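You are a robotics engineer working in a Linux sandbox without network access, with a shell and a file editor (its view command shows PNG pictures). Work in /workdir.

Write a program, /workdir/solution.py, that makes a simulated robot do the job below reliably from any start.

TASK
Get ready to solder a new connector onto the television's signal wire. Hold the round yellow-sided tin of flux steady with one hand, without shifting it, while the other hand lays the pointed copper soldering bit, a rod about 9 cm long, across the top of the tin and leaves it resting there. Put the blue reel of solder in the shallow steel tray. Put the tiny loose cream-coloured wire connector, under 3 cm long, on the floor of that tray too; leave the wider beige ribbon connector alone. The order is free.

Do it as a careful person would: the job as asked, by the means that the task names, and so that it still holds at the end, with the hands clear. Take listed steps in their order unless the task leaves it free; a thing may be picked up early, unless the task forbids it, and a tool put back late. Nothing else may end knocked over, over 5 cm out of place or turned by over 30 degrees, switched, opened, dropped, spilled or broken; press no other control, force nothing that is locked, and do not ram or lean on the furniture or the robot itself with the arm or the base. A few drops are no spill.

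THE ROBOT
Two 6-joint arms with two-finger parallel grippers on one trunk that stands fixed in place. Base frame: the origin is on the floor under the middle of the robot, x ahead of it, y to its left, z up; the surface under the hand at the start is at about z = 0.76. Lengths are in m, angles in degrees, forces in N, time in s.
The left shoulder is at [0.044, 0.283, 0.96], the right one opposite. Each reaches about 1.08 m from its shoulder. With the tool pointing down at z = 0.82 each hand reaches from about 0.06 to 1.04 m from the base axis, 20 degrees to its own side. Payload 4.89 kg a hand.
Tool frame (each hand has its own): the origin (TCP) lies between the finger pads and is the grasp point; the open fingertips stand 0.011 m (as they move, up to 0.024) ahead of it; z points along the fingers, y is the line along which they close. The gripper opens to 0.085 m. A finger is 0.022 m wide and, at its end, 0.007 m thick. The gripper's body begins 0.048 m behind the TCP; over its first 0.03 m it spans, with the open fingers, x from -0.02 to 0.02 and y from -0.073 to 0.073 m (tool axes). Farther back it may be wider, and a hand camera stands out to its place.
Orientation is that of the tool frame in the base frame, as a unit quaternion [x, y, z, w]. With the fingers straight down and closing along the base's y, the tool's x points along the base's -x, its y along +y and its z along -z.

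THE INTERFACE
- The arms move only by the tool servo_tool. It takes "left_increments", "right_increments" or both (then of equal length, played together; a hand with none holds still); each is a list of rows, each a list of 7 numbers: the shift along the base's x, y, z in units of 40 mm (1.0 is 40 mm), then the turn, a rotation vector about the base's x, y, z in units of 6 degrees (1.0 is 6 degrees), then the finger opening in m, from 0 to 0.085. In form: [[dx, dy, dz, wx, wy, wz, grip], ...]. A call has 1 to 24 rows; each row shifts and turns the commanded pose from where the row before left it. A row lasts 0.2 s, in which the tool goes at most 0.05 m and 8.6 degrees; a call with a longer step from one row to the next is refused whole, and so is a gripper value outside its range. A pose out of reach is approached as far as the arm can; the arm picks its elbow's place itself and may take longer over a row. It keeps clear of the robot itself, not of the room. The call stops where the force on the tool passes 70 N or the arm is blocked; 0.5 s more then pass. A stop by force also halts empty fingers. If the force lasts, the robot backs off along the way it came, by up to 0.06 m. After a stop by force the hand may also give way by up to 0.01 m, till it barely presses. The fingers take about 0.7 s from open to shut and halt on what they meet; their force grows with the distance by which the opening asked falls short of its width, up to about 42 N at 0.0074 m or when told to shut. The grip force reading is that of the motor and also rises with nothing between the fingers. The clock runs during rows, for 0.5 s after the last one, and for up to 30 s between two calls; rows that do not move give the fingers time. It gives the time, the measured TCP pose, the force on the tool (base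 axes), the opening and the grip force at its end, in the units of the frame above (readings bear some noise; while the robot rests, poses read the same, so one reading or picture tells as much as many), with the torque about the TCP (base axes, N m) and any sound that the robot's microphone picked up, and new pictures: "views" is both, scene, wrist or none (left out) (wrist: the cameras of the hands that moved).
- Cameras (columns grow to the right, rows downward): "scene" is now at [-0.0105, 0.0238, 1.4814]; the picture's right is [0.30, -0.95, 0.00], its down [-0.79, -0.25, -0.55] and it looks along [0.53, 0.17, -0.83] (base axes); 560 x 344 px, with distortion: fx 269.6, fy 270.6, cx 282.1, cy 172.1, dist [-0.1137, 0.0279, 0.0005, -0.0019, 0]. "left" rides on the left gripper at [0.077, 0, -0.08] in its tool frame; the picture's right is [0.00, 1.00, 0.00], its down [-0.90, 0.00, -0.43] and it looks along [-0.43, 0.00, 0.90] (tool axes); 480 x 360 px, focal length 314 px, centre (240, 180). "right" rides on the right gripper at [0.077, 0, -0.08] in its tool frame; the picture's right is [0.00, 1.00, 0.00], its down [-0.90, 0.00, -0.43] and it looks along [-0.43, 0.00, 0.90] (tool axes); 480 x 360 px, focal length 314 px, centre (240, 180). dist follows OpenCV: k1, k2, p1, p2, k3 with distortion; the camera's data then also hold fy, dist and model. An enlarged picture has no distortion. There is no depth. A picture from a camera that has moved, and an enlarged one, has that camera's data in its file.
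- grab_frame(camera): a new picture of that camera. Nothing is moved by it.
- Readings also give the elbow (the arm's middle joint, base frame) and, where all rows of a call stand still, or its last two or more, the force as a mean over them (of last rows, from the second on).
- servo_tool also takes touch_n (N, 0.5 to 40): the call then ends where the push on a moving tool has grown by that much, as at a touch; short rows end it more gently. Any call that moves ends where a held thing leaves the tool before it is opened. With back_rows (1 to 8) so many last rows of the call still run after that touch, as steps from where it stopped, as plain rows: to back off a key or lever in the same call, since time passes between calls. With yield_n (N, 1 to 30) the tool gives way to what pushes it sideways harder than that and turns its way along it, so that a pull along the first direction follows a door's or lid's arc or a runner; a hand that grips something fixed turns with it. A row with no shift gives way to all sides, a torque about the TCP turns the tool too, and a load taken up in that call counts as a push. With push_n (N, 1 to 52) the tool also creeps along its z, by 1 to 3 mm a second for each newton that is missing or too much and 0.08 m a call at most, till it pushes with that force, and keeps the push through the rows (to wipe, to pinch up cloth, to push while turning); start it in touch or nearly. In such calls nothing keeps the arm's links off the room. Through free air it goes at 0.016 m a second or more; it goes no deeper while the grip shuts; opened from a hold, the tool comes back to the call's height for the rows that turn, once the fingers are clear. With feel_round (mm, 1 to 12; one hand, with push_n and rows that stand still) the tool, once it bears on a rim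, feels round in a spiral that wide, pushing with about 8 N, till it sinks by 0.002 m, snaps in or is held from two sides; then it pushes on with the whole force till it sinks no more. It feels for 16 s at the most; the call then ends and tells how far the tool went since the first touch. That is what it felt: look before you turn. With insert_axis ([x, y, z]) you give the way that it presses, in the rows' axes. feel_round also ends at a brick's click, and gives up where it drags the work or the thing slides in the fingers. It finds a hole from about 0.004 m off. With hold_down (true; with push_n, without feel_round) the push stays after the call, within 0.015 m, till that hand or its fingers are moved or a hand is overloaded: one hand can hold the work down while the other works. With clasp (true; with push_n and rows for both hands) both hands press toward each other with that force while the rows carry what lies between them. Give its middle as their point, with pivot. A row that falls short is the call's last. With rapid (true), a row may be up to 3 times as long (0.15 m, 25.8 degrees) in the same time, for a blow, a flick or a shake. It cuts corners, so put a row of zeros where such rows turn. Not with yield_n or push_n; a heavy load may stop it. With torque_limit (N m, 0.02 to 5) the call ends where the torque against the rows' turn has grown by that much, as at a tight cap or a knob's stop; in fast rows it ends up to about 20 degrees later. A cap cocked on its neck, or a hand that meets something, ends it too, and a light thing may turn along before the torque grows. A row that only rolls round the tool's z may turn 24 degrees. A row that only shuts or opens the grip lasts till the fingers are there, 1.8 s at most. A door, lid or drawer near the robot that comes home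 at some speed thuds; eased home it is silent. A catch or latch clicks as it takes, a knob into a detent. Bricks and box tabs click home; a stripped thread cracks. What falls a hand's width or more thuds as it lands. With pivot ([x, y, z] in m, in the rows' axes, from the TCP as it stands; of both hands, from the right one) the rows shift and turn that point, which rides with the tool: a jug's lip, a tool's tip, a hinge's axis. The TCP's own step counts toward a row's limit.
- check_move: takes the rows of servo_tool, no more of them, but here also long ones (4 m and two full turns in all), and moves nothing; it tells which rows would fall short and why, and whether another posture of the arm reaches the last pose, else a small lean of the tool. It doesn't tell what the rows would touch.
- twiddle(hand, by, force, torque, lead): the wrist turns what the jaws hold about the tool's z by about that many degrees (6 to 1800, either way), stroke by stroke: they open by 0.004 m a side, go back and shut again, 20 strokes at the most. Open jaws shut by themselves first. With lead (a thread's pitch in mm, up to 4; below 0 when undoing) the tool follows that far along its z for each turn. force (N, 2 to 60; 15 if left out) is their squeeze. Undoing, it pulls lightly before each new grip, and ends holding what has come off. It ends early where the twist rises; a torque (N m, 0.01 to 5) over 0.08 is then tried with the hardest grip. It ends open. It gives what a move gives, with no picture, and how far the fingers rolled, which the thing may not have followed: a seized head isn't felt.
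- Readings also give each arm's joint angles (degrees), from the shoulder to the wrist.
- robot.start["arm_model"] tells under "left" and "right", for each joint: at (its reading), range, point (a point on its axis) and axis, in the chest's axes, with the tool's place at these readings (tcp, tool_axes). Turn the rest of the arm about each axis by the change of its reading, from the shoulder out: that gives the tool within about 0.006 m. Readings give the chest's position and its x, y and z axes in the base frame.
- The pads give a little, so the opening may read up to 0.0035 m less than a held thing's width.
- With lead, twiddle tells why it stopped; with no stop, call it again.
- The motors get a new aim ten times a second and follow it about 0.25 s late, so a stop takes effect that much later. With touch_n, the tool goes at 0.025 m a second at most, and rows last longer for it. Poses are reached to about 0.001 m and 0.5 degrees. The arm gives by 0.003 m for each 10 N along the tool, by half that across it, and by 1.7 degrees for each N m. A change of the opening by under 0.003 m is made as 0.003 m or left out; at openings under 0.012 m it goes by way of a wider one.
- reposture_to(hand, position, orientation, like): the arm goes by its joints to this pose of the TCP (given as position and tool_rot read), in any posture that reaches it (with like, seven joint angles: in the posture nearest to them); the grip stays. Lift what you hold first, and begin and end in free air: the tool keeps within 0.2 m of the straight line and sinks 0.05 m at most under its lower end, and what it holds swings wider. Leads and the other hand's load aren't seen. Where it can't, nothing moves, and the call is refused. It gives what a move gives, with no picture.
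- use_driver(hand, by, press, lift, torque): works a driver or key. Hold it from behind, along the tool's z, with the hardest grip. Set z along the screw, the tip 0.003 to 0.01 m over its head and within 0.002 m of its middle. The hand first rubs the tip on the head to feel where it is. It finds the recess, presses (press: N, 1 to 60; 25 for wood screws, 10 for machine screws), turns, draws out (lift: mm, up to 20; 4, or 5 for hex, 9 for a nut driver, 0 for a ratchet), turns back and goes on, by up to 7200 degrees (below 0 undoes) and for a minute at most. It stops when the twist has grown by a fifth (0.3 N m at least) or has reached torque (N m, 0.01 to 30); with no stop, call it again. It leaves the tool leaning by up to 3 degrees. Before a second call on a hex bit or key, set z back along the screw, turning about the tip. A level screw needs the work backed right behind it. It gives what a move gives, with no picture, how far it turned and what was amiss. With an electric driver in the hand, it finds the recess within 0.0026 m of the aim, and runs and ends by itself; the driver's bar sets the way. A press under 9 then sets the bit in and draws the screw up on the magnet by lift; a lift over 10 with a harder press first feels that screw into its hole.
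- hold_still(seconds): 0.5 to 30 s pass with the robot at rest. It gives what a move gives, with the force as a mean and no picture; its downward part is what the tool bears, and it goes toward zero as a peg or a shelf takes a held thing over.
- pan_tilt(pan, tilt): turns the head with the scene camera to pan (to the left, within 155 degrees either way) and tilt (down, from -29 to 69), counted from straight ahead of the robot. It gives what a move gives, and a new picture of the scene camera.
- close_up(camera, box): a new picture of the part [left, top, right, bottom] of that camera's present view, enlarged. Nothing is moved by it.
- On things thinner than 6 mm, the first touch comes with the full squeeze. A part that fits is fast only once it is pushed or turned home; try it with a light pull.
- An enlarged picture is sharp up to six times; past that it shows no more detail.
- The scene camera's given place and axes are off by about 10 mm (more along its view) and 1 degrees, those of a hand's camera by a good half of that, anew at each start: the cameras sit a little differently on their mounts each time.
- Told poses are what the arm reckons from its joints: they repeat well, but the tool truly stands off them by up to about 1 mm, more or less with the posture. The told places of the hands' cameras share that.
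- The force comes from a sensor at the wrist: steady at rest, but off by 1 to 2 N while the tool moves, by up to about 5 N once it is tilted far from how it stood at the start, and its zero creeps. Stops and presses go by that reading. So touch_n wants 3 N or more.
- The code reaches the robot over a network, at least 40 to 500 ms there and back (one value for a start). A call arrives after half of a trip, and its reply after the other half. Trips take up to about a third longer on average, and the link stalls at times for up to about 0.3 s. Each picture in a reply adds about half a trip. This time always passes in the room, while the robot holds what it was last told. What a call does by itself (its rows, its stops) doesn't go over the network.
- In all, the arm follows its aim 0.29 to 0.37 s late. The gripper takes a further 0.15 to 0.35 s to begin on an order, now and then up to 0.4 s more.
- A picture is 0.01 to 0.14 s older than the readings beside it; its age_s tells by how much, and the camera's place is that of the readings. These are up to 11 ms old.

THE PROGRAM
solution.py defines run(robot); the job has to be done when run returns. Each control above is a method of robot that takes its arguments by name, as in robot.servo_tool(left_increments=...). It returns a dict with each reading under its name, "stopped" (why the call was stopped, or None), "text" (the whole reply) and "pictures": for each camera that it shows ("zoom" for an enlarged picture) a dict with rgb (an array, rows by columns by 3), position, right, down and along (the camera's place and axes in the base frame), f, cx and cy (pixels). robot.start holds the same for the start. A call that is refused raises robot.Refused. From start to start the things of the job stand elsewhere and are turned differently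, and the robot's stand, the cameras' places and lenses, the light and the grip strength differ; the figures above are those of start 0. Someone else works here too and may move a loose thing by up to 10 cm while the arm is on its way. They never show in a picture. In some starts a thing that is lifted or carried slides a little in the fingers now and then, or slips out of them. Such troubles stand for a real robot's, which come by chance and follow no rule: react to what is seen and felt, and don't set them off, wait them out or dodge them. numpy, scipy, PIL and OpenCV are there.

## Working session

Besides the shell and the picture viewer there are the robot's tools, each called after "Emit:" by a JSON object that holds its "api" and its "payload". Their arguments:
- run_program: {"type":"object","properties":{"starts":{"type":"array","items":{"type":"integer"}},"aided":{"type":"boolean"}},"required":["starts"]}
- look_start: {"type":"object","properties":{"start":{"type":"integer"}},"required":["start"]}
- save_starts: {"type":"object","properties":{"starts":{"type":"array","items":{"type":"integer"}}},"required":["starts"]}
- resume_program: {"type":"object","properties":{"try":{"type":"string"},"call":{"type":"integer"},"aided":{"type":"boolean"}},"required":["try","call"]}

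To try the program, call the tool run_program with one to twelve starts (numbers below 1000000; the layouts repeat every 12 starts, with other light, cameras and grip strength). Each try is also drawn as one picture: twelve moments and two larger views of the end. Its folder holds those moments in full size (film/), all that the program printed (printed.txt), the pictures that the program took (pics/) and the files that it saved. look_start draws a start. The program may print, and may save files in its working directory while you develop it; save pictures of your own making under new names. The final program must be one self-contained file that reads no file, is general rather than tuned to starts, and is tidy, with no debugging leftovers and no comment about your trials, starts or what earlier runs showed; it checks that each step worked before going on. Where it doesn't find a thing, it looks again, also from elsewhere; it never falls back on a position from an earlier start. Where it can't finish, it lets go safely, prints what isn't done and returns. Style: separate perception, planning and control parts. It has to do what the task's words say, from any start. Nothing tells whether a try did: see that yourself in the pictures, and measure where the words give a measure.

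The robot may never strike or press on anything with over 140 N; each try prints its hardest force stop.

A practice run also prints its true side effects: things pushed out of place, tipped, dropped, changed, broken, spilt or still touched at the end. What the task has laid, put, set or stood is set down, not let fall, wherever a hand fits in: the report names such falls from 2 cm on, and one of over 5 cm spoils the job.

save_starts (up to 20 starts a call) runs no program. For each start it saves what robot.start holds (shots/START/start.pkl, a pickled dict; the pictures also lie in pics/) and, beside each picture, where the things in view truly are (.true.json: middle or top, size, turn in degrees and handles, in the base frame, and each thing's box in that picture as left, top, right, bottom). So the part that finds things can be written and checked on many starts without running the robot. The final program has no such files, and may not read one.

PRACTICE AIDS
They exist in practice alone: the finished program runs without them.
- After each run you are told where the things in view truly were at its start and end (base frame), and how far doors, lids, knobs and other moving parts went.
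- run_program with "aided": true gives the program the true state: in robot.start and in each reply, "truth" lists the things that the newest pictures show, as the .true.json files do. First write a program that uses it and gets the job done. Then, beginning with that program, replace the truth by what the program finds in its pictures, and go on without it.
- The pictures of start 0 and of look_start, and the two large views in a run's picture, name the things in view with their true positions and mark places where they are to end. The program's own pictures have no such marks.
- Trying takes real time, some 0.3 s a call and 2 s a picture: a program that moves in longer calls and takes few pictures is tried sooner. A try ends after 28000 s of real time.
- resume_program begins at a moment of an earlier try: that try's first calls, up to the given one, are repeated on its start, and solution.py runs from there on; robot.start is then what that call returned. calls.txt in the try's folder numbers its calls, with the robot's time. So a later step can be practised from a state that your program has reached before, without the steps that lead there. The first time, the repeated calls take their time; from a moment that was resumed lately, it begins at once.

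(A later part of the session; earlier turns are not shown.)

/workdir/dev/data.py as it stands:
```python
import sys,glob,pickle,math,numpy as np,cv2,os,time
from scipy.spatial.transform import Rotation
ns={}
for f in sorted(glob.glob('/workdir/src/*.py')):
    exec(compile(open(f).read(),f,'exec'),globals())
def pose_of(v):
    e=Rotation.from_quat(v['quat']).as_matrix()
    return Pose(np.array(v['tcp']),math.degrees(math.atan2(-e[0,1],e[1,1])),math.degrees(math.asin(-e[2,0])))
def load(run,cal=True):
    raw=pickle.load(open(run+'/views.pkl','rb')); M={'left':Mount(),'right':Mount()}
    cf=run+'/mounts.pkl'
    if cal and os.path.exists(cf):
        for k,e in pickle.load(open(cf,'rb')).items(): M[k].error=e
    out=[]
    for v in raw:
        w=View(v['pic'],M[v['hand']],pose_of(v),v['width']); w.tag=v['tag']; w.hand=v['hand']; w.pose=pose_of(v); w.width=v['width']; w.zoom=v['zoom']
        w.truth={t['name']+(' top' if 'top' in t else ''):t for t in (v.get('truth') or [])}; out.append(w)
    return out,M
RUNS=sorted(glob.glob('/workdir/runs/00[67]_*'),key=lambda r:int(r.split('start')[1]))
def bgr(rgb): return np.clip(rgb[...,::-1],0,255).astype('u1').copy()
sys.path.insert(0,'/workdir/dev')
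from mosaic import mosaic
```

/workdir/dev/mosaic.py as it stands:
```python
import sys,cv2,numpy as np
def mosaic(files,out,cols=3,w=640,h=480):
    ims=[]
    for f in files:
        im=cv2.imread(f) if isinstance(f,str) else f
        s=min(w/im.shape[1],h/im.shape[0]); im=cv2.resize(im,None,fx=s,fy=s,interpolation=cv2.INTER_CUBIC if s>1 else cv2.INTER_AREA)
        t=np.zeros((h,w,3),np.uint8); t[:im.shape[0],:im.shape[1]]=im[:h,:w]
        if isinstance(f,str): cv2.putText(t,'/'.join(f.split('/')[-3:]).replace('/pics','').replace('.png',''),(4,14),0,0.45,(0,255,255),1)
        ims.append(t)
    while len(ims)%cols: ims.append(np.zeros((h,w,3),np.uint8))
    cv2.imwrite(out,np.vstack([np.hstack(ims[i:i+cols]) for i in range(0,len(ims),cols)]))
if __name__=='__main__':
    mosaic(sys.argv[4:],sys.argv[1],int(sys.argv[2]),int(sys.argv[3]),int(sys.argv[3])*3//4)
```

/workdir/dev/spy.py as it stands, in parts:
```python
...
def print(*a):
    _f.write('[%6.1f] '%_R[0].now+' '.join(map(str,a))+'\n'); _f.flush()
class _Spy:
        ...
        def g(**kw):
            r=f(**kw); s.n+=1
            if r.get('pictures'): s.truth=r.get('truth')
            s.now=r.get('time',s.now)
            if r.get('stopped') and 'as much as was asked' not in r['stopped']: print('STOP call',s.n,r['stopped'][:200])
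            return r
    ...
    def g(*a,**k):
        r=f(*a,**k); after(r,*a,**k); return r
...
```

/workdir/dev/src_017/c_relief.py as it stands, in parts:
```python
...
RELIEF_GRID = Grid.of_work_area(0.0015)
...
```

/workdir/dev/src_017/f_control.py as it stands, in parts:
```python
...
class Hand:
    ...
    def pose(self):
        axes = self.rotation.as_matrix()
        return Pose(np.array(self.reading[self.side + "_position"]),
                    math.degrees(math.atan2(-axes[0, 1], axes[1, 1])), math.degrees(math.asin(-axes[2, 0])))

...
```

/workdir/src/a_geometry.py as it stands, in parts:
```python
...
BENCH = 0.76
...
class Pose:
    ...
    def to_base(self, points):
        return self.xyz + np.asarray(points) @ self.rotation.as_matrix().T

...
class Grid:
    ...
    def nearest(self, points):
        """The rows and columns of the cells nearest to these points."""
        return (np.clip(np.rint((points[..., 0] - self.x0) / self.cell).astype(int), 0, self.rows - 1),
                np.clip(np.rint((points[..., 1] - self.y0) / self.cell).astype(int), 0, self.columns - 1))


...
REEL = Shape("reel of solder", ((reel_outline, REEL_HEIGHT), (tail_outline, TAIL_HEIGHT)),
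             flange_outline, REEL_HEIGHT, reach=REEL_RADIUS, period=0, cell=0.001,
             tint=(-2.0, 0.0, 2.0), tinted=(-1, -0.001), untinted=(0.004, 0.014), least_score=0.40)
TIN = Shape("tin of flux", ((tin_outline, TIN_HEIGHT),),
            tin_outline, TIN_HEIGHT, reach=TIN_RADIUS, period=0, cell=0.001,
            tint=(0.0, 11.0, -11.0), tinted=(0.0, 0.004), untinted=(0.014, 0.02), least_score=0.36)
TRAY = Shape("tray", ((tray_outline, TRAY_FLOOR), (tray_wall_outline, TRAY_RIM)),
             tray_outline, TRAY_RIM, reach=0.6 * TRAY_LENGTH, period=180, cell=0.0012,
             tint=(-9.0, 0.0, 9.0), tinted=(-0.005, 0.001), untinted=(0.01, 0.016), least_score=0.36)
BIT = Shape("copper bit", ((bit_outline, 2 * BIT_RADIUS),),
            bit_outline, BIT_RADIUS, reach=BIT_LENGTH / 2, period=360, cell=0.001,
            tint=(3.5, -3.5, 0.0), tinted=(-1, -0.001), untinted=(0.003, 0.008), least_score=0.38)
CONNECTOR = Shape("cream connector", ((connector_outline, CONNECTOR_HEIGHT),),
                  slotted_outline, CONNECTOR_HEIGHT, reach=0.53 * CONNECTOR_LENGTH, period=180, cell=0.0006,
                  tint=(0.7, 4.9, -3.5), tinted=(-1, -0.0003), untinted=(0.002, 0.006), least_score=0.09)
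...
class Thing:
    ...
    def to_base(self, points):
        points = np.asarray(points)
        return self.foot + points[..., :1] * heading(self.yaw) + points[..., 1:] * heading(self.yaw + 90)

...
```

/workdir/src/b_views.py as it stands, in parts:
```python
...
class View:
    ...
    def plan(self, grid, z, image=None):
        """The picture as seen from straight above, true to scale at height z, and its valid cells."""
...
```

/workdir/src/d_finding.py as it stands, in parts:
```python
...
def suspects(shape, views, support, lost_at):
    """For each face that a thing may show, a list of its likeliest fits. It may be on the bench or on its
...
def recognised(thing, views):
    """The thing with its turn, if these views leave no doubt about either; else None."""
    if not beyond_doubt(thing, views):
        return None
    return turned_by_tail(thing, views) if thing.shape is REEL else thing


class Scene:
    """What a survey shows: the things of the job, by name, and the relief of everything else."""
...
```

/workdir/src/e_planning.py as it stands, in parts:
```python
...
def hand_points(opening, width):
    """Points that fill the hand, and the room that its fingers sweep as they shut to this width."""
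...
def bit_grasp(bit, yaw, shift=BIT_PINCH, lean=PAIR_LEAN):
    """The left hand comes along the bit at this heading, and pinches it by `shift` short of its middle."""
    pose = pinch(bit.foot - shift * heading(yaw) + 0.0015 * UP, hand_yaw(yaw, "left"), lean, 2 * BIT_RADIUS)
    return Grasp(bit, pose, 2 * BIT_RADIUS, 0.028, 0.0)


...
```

```bash
cd /workdir && grep -v -e '] T ' -e 'suspect tray' -e 'suspect reel' -e 'suspect cream' -e 'suspect tin' runs/020_start22/log.txt | cut -c1-200 | head -70; echo; grep -e '] T ' runs/020_start22/log.txt | head -12 | cut -c1-220; echo;  grep -e '] T ' runs/020_start34/log.txt | cut -c1-220
```

```text
[  32.4]   suspect copper bit [0.46  0.218 0.76 ] -90 0.68 13 ok
[  32.4]   lay costs 0.05 0.05 0.05 yaws [-90, -90, 90]
[  66.9]   recheck copper bit 13 [0.  1.7 0. ] -0.9 0.73
[  68.3]   recheck copper bit 14 [-0.2  2.4  0. ] -0.9 0.72
[  73.9]   grip left 0.0 -> 0.0099 39.9
[  76.0] STOP call 38 stopped in row 6 (left hand): the held thing left the tool; the commanded pose is now the measured one
[  76.0] Setback: the held thing slipped out of the fingers.
[  77.7]   grip left 0.0174 -> 0.0179 0.0
[ 114.8]   suspect copper bit [0.518 0.224 0.76 ] -111 0.55 13 ok
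[ 114.8]   lay costs 0.08 0.05 0.05 yaws [-111, -90, 90]
[ 149.8]   recheck copper bit 28 [-0.3  0.5  0. ] 0.0 0.7
[ 151.3]   recheck copper bit 29 [-0.1  1.3  0. ] 0.0 0.7
[ 154.2] Setback: the fingers met something on their way down to the copper bit.
[ 191.8]   suspect copper bit [0.5171 0.222  0.76  ] -111 0.55 13 ok
[ 191.8]   lay costs 0.10 0.05 0.05 yaws [-111, -90, 90]
[ 226.9]   recheck copper bit 43 [0.9 2.8 0. ] 0.0 0.7
[ 228.3]   recheck copper bit 44 [0.9 3.3 0. ] 0.0 0.7
[ 232.4] Setback: the fingers met something on their way down to the copper bit.
[ 270.8]   suspect copper bit [0.518 0.224 0.76 ] -111 0.54 13 ok
[ 270.8]   lay costs 0.08 0.05 0.05 yaws [-111, -90, 90]
[ 305.8]   recheck copper bit 58 [-0.2  0.4  0. ] 0.0 0.71
[ 307.2]   recheck copper bit 59 [0.1 1.  0. ] 0.0 0.7
[ 310.2] Setback: the fingers met something on their way down to the copper bit.
[ 347.7]   suspect copper bit [0.5174 0.223  0.76  ] -111 0.6 13 ok
[ 347.7]   lay costs 0.08 0.05 0.05 yaws [-111, -90, 90]
[ 382.8]   recheck copper bit 73 [0.1 0.3 0. ] 0.0 0.71
[ 384.3]   recheck copper bit 74 [0.9 3.  0. ] 0.0 0.7
[ 388.3] Setback: the fingers met something on their way down to the copper bit.
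[ 426.1]   suspect copper bit [0.518 0.224 0.76 ] -111 0.55 13 ok
[ 426.1]   lay costs 0.08 0.05 0.05 yaws [-111, -90, 90]
[ 461.2]   recheck copper bit 88 [-0.3  0.4  0. ] 0.0 0.7
[ 462.6]   recheck copper bit 89 [0.1 1.  0. ] 0.0 0.7
[ 465.7] Setback: the fingers met something on their way down to the copper bit.
[ 469.8] Not done: the bit does not lie across the tin.
[ 469.8] END real 660 s, calls 232, pictures 90


[  85.2] T r move False F [0.8, -0.9, -0.8] z 0.8868 tin [0.522, 0.129, 0.769] y-22.0 t3 [0.76, 0.779] bit [0.52, 0.215, 0.794] y-88.0 t1 [0.789, 0.799]
[  87.0] T r move False F [0.9, -1.1, -0.2] z 0.8332 tin [0.522, 0.129, 0.769] y-22.0 t3 [0.76, 0.779] bit [0.52, 0.215, 0.794] y-88.0 t1 [0.789, 0.799]
[  88.6] T r move False F [1.0, -0.2, -0.3] z 0.8291 tin [0.522, 0.129, 0.769] y-22.0 t3 [0.76, 0.779] bit [0.52, 0.215, 0.794] y-88.0 t1 [0.789, 0.799]
[  91.9] T r feel_to False F [1.0, 0.6, -0.6] z 0.7870 tin [0.522, 0.129, 0.769] y-22.0 t3 [0.76, 0.779] bit [0.52, 0.215, 0.794] y-88.0 t1 [0.788, 0.799]
[  93.6] T r grip False F [1.0, 0.0, -0.3] z 0.7870 tin [0.522, 0.129, 0.769] y-22.0 t3 [0.76, 0.779] bit [0.52, 0.215, 0.794] y-88.0 t1 [0.788, 0.799]
[  99.1] T l feel_to False F [2.0, 0.4, -0.3] z 0.8172 tin [0.522, 0.129, 0.769] y-22.0 t3 [0.76, 0.779] bit [0.52, 0.129, 0.794] y-88.0 t1 [0.788, 0.799]
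[ 101.2] T l feel_to True F [1.6, -0.5, 1.6] z 0.8062 tin [0.521, 0.128, 0.77] y-22.0 t3 [0.76, 0.779] bit [0.52, 0.13, 0.783] y-88.0 t1 [0.777, 0.788]
[ 102.9] T l grip False F [1.9, 0.2, 0.3] z 0.8062 tin [0.521, 0.128, 0.77] y-22.0 t3 [0.76, 0.779] bit [0.52, 0.129, 0.782] y-88.0 t2 [0.776, 0.789]
[ 104.8] T l move False F [2.1, 0.0, -0.2] z 0.8309 tin [0.521, 0.128, 0.769] y-22.0 t3 [0.76, 0.779] bit [0.52, 0.129, 0.782] y-88.0 t2 [0.775, 0.789]
[ 106.5] T l move False F [1.7, 0.5, -0.5] z 0.9306 tin [0.521, 0.128, 0.769] y-22.0 t3 [0.76, 0.779] bit [0.52, 0.13, 0.782] y-88.0 t2 [0.775, 0.789]
[ 108.1] T r grip False F [1.4, 0.1, -0.7] z 0.7873 tin [0.521, 0.128, 0.769] y-23.0 t3 [0.76, 0.779] bit [0.519, 0.128, 0.782] y-89.0 t3 [0.775, 0.789]
[ 110.0] T r move False F [1.7, -0.4, -1.0] z 0.8271 tin [0.521, 0.128, 0.769] y-23.0 t3 [0.76, 0.779] bit [0.519, 0.128, 0.782] y-89.0 t3 [0.775, 0.789]
[ 114.7] T l move False F [-0.4, -0.4, -0.3] z 1.0601 tin [0.521, 0.128, 0.769] y-23.0 t3 [0.76, 0.779] bit [0.519, 0.128, 0.782] y-89.0 t3 [0.775, 0.789]
```

View /workdir/runs/020_start22/film.png

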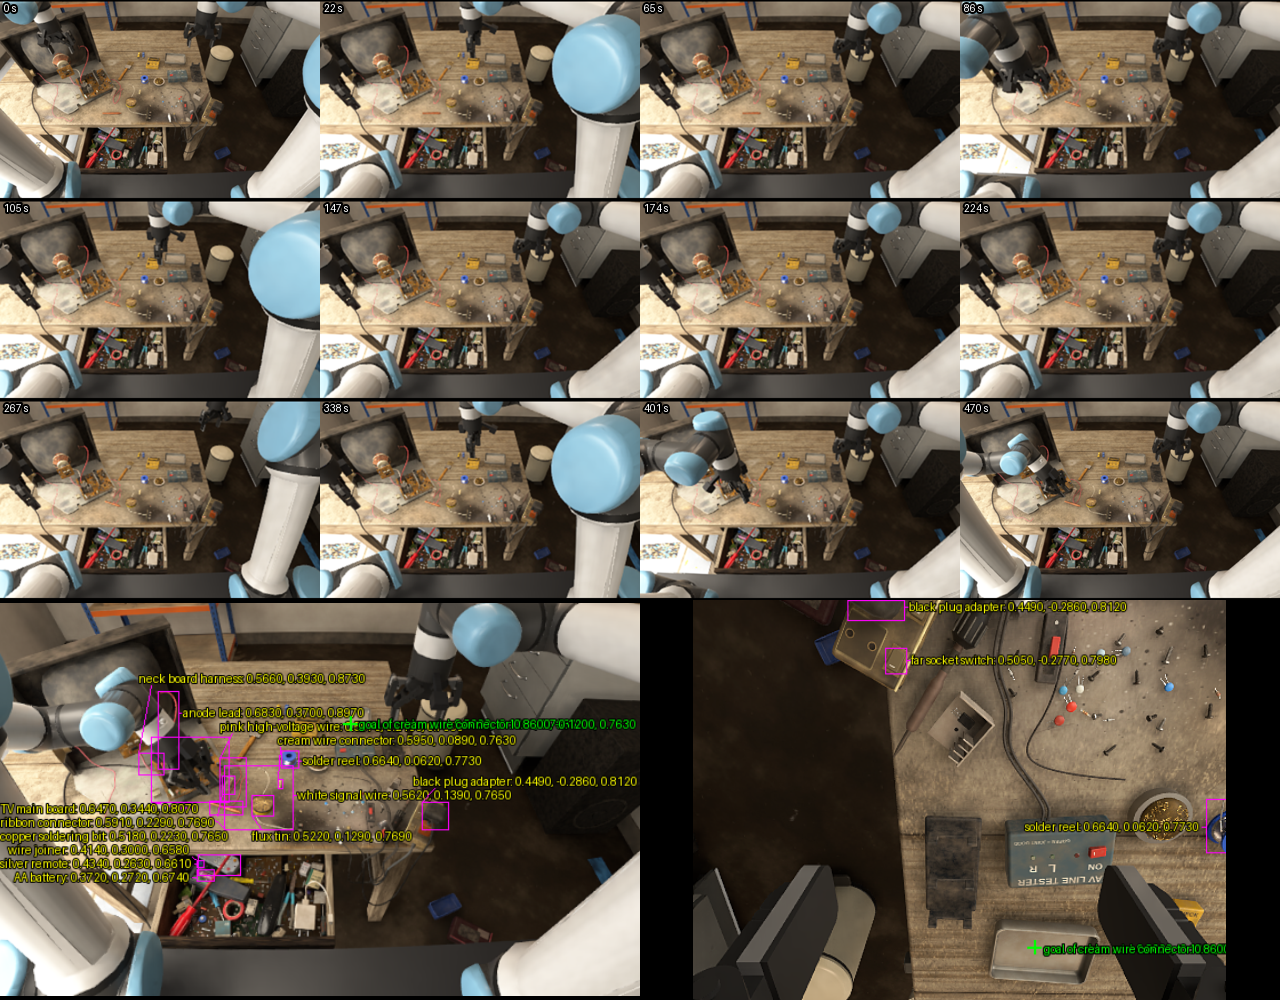

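```bash
cd /workdir && cat > dev/relshow.py <<'E'
exec(open('/workdir/dev/data.py').read())
def scene_of(views,lost=None):
    got={}
    for shape,sup in ((TRAY,None),(TIN,None),(REEL,TRAY),(CONNECTOR,TRAY),(BIT,TIN)):
        f=next(suspects(shape,views,sup and got.get(sup.name),None))[0]; got[shape.name]=recognised(f,views) or f
    return Scene(views,got)
def draw(tops,pts=None):
    im=cv2.applyColorMap(np.clip((tops-BENCH)/0.1*255,0,255).astype('u1'),cv2.COLORMAP_TURBO)
    if pts is not None:
        r,c=RELIEF_GRID.nearest(pts); im[r,c]=255
    return im[::-1,::-1].copy()
def ortho(views,z=BENCH):
    P=[v.plan(RELIEF_GRID,z) for v in views]; n=sum(v for _,v in P)
    return bgr(sum(r*v[...,None] for r,v in P)/np.maximum(n,1)[...,None])[::-1,::-1].copy(),n
E
cat > /tmp/t.py <<'E'
exec(open('/workdir/dev/relshow.py').read())
V,M=load('/workdir/runs/020_start22'); views=V[15:28]
sc=scene_of(views); bit=sc[BIT]; g=bit_grasp(bit,bit.yaw); pts=g.pose.to_base(hand_points(g.opening,g.width)); pts=pts[pts[:,2]<0.84]
o,n=ortho(views)
a=draw(sc.background.tops,pts); b=cv2.applyColorMap((n*30).clip(0,255).astype('u1'),cv2.COLORMAP_VIRIDIS)[::-1,::-1]
sc0=scene_of(V[:13])
mosaic([a,o,b,draw(sc0.background.tops),bgr(V[0].rgb),bgr(V[1].rgb)],'/workdir/view/m.png',3,546,493)
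E
python3 /tmp/t.py
```

```text
(no output)
```

View /workdir/view/m.png

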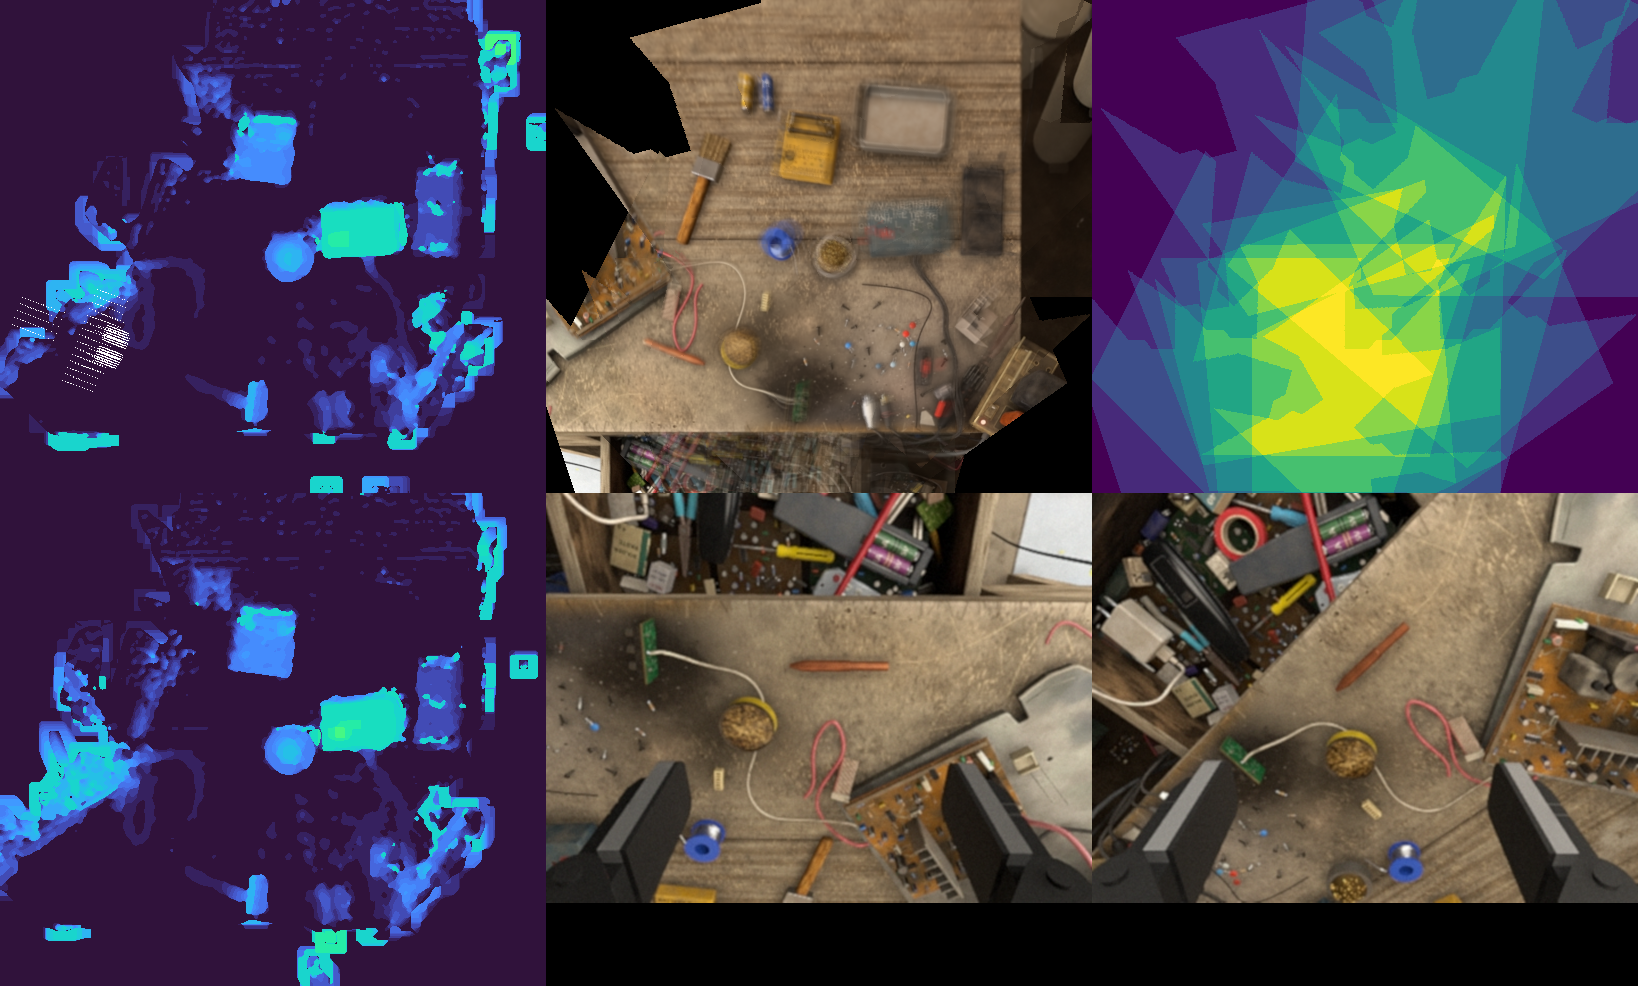

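```bash
cd /workdir && python3 - <<'E'
import pickle
raw=pickle.load(open('runs/020_start22/views.pkl','rb')); T={}
for v in raw[:28]:
    for t in v['truth'] or []: T.setdefault(t['name'],t)
for n,t in T.items():
    c=t.get('centre') or t.get('top')
    if c and c[1]>0.19 and c[2]>0.75: print({k:x for k,x in t.items() if k not in('box','handles')})
E
python3 - <<'E'
import cv2,glob
import sys; sys.path.insert(0,'/workdir/dev')
from mosaic import mosaic
f=sorted(glob.glob('/workdir/runs/019_start30/film/*')); print(f)
ims=[]
for p in (sorted(glob.glob('/workdir/runs/020_start22/film/*'))[2],sorted(glob.glob('/workdir/runs/020_start22/film/*'))[-1],f[-3],f[-2]):
    im=cv2.imread(p); h,w=im.shape[:2]; ims.append(cv2.resize(im[int(h*.08):int(h*.68),int(w*.05):int(w*.6)],(760,520),interpolation=cv2.INTER_CUBIC))
mosaic(ims,'/workdir/view/m.png',2,760,520)
E
```

```text
{'name': 'copper soldering bit', 'centre': [0.46, 0.218, 0.765], 'size': [0.093, 0.011, 0.01], 'yaw': -90.0, 'tilt': 0, 'foot_top_z': [0.76, 0.77]}
{'name': 'neck board harness', 'centre': [0.566, 0.392, 0.874], 'corners': [[0.571, 0.379, 0.837], [0.571, 0.406, 0.911], [0.561, 0.4, 0.885], [0.562, 0.386, 0.861]], 'top_z': 0.911}
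{'name': 'pink high-voltage wire', 'centre': [0.597, 0.21, 0.766], 'corners': [[0.663, 0.22, 0.775], [0.666, 0.258, 0.786], [0.521, 0.215, 0.762], [0.529, 0.205, 0.762]], 'top_z': 0.786}
{'name': 'ribbon connector', 'centre': [0.591, 0.229, 0.769], 'size': [0.05, 0.02, 0.005], 'yaw': -13.0, 'tilt': 16, 'foot_top_z': [0.76, 0.778]}
{'name': 'TV main board', 'centre': [0.647, 0.344, 0.807], 'size': [0.165, 0.178, 0.054], 'yaw': -57.0, 'tilt': 0, 'foot_top_z': [0.78, 0.834]}
['/workdir/runs/019_start30/film/00_0s.png', '/workdir/runs/019_start30/film/01_12s.png', '/workdir/runs/019_start30/film/02_25s.png', '/workdir/runs/019_start30/film/03_38s.png', '/workdir/runs/019_start30/film/04_80s.png', '/workdir/runs/019_start30/film/05_96s.png', '/workdir/runs/019_start30/film/06_117s.png', '/workdir/runs/019_start30/film/07_134s.png', '/workdir/runs/019_start30/film/08_154s.png', '/workdir/runs/019_start30/film/09_174s.png', '/workdir/runs/019_start30/film/10_195s.png', '/workdir/runs/019_start30/film/11_215s.png']
```

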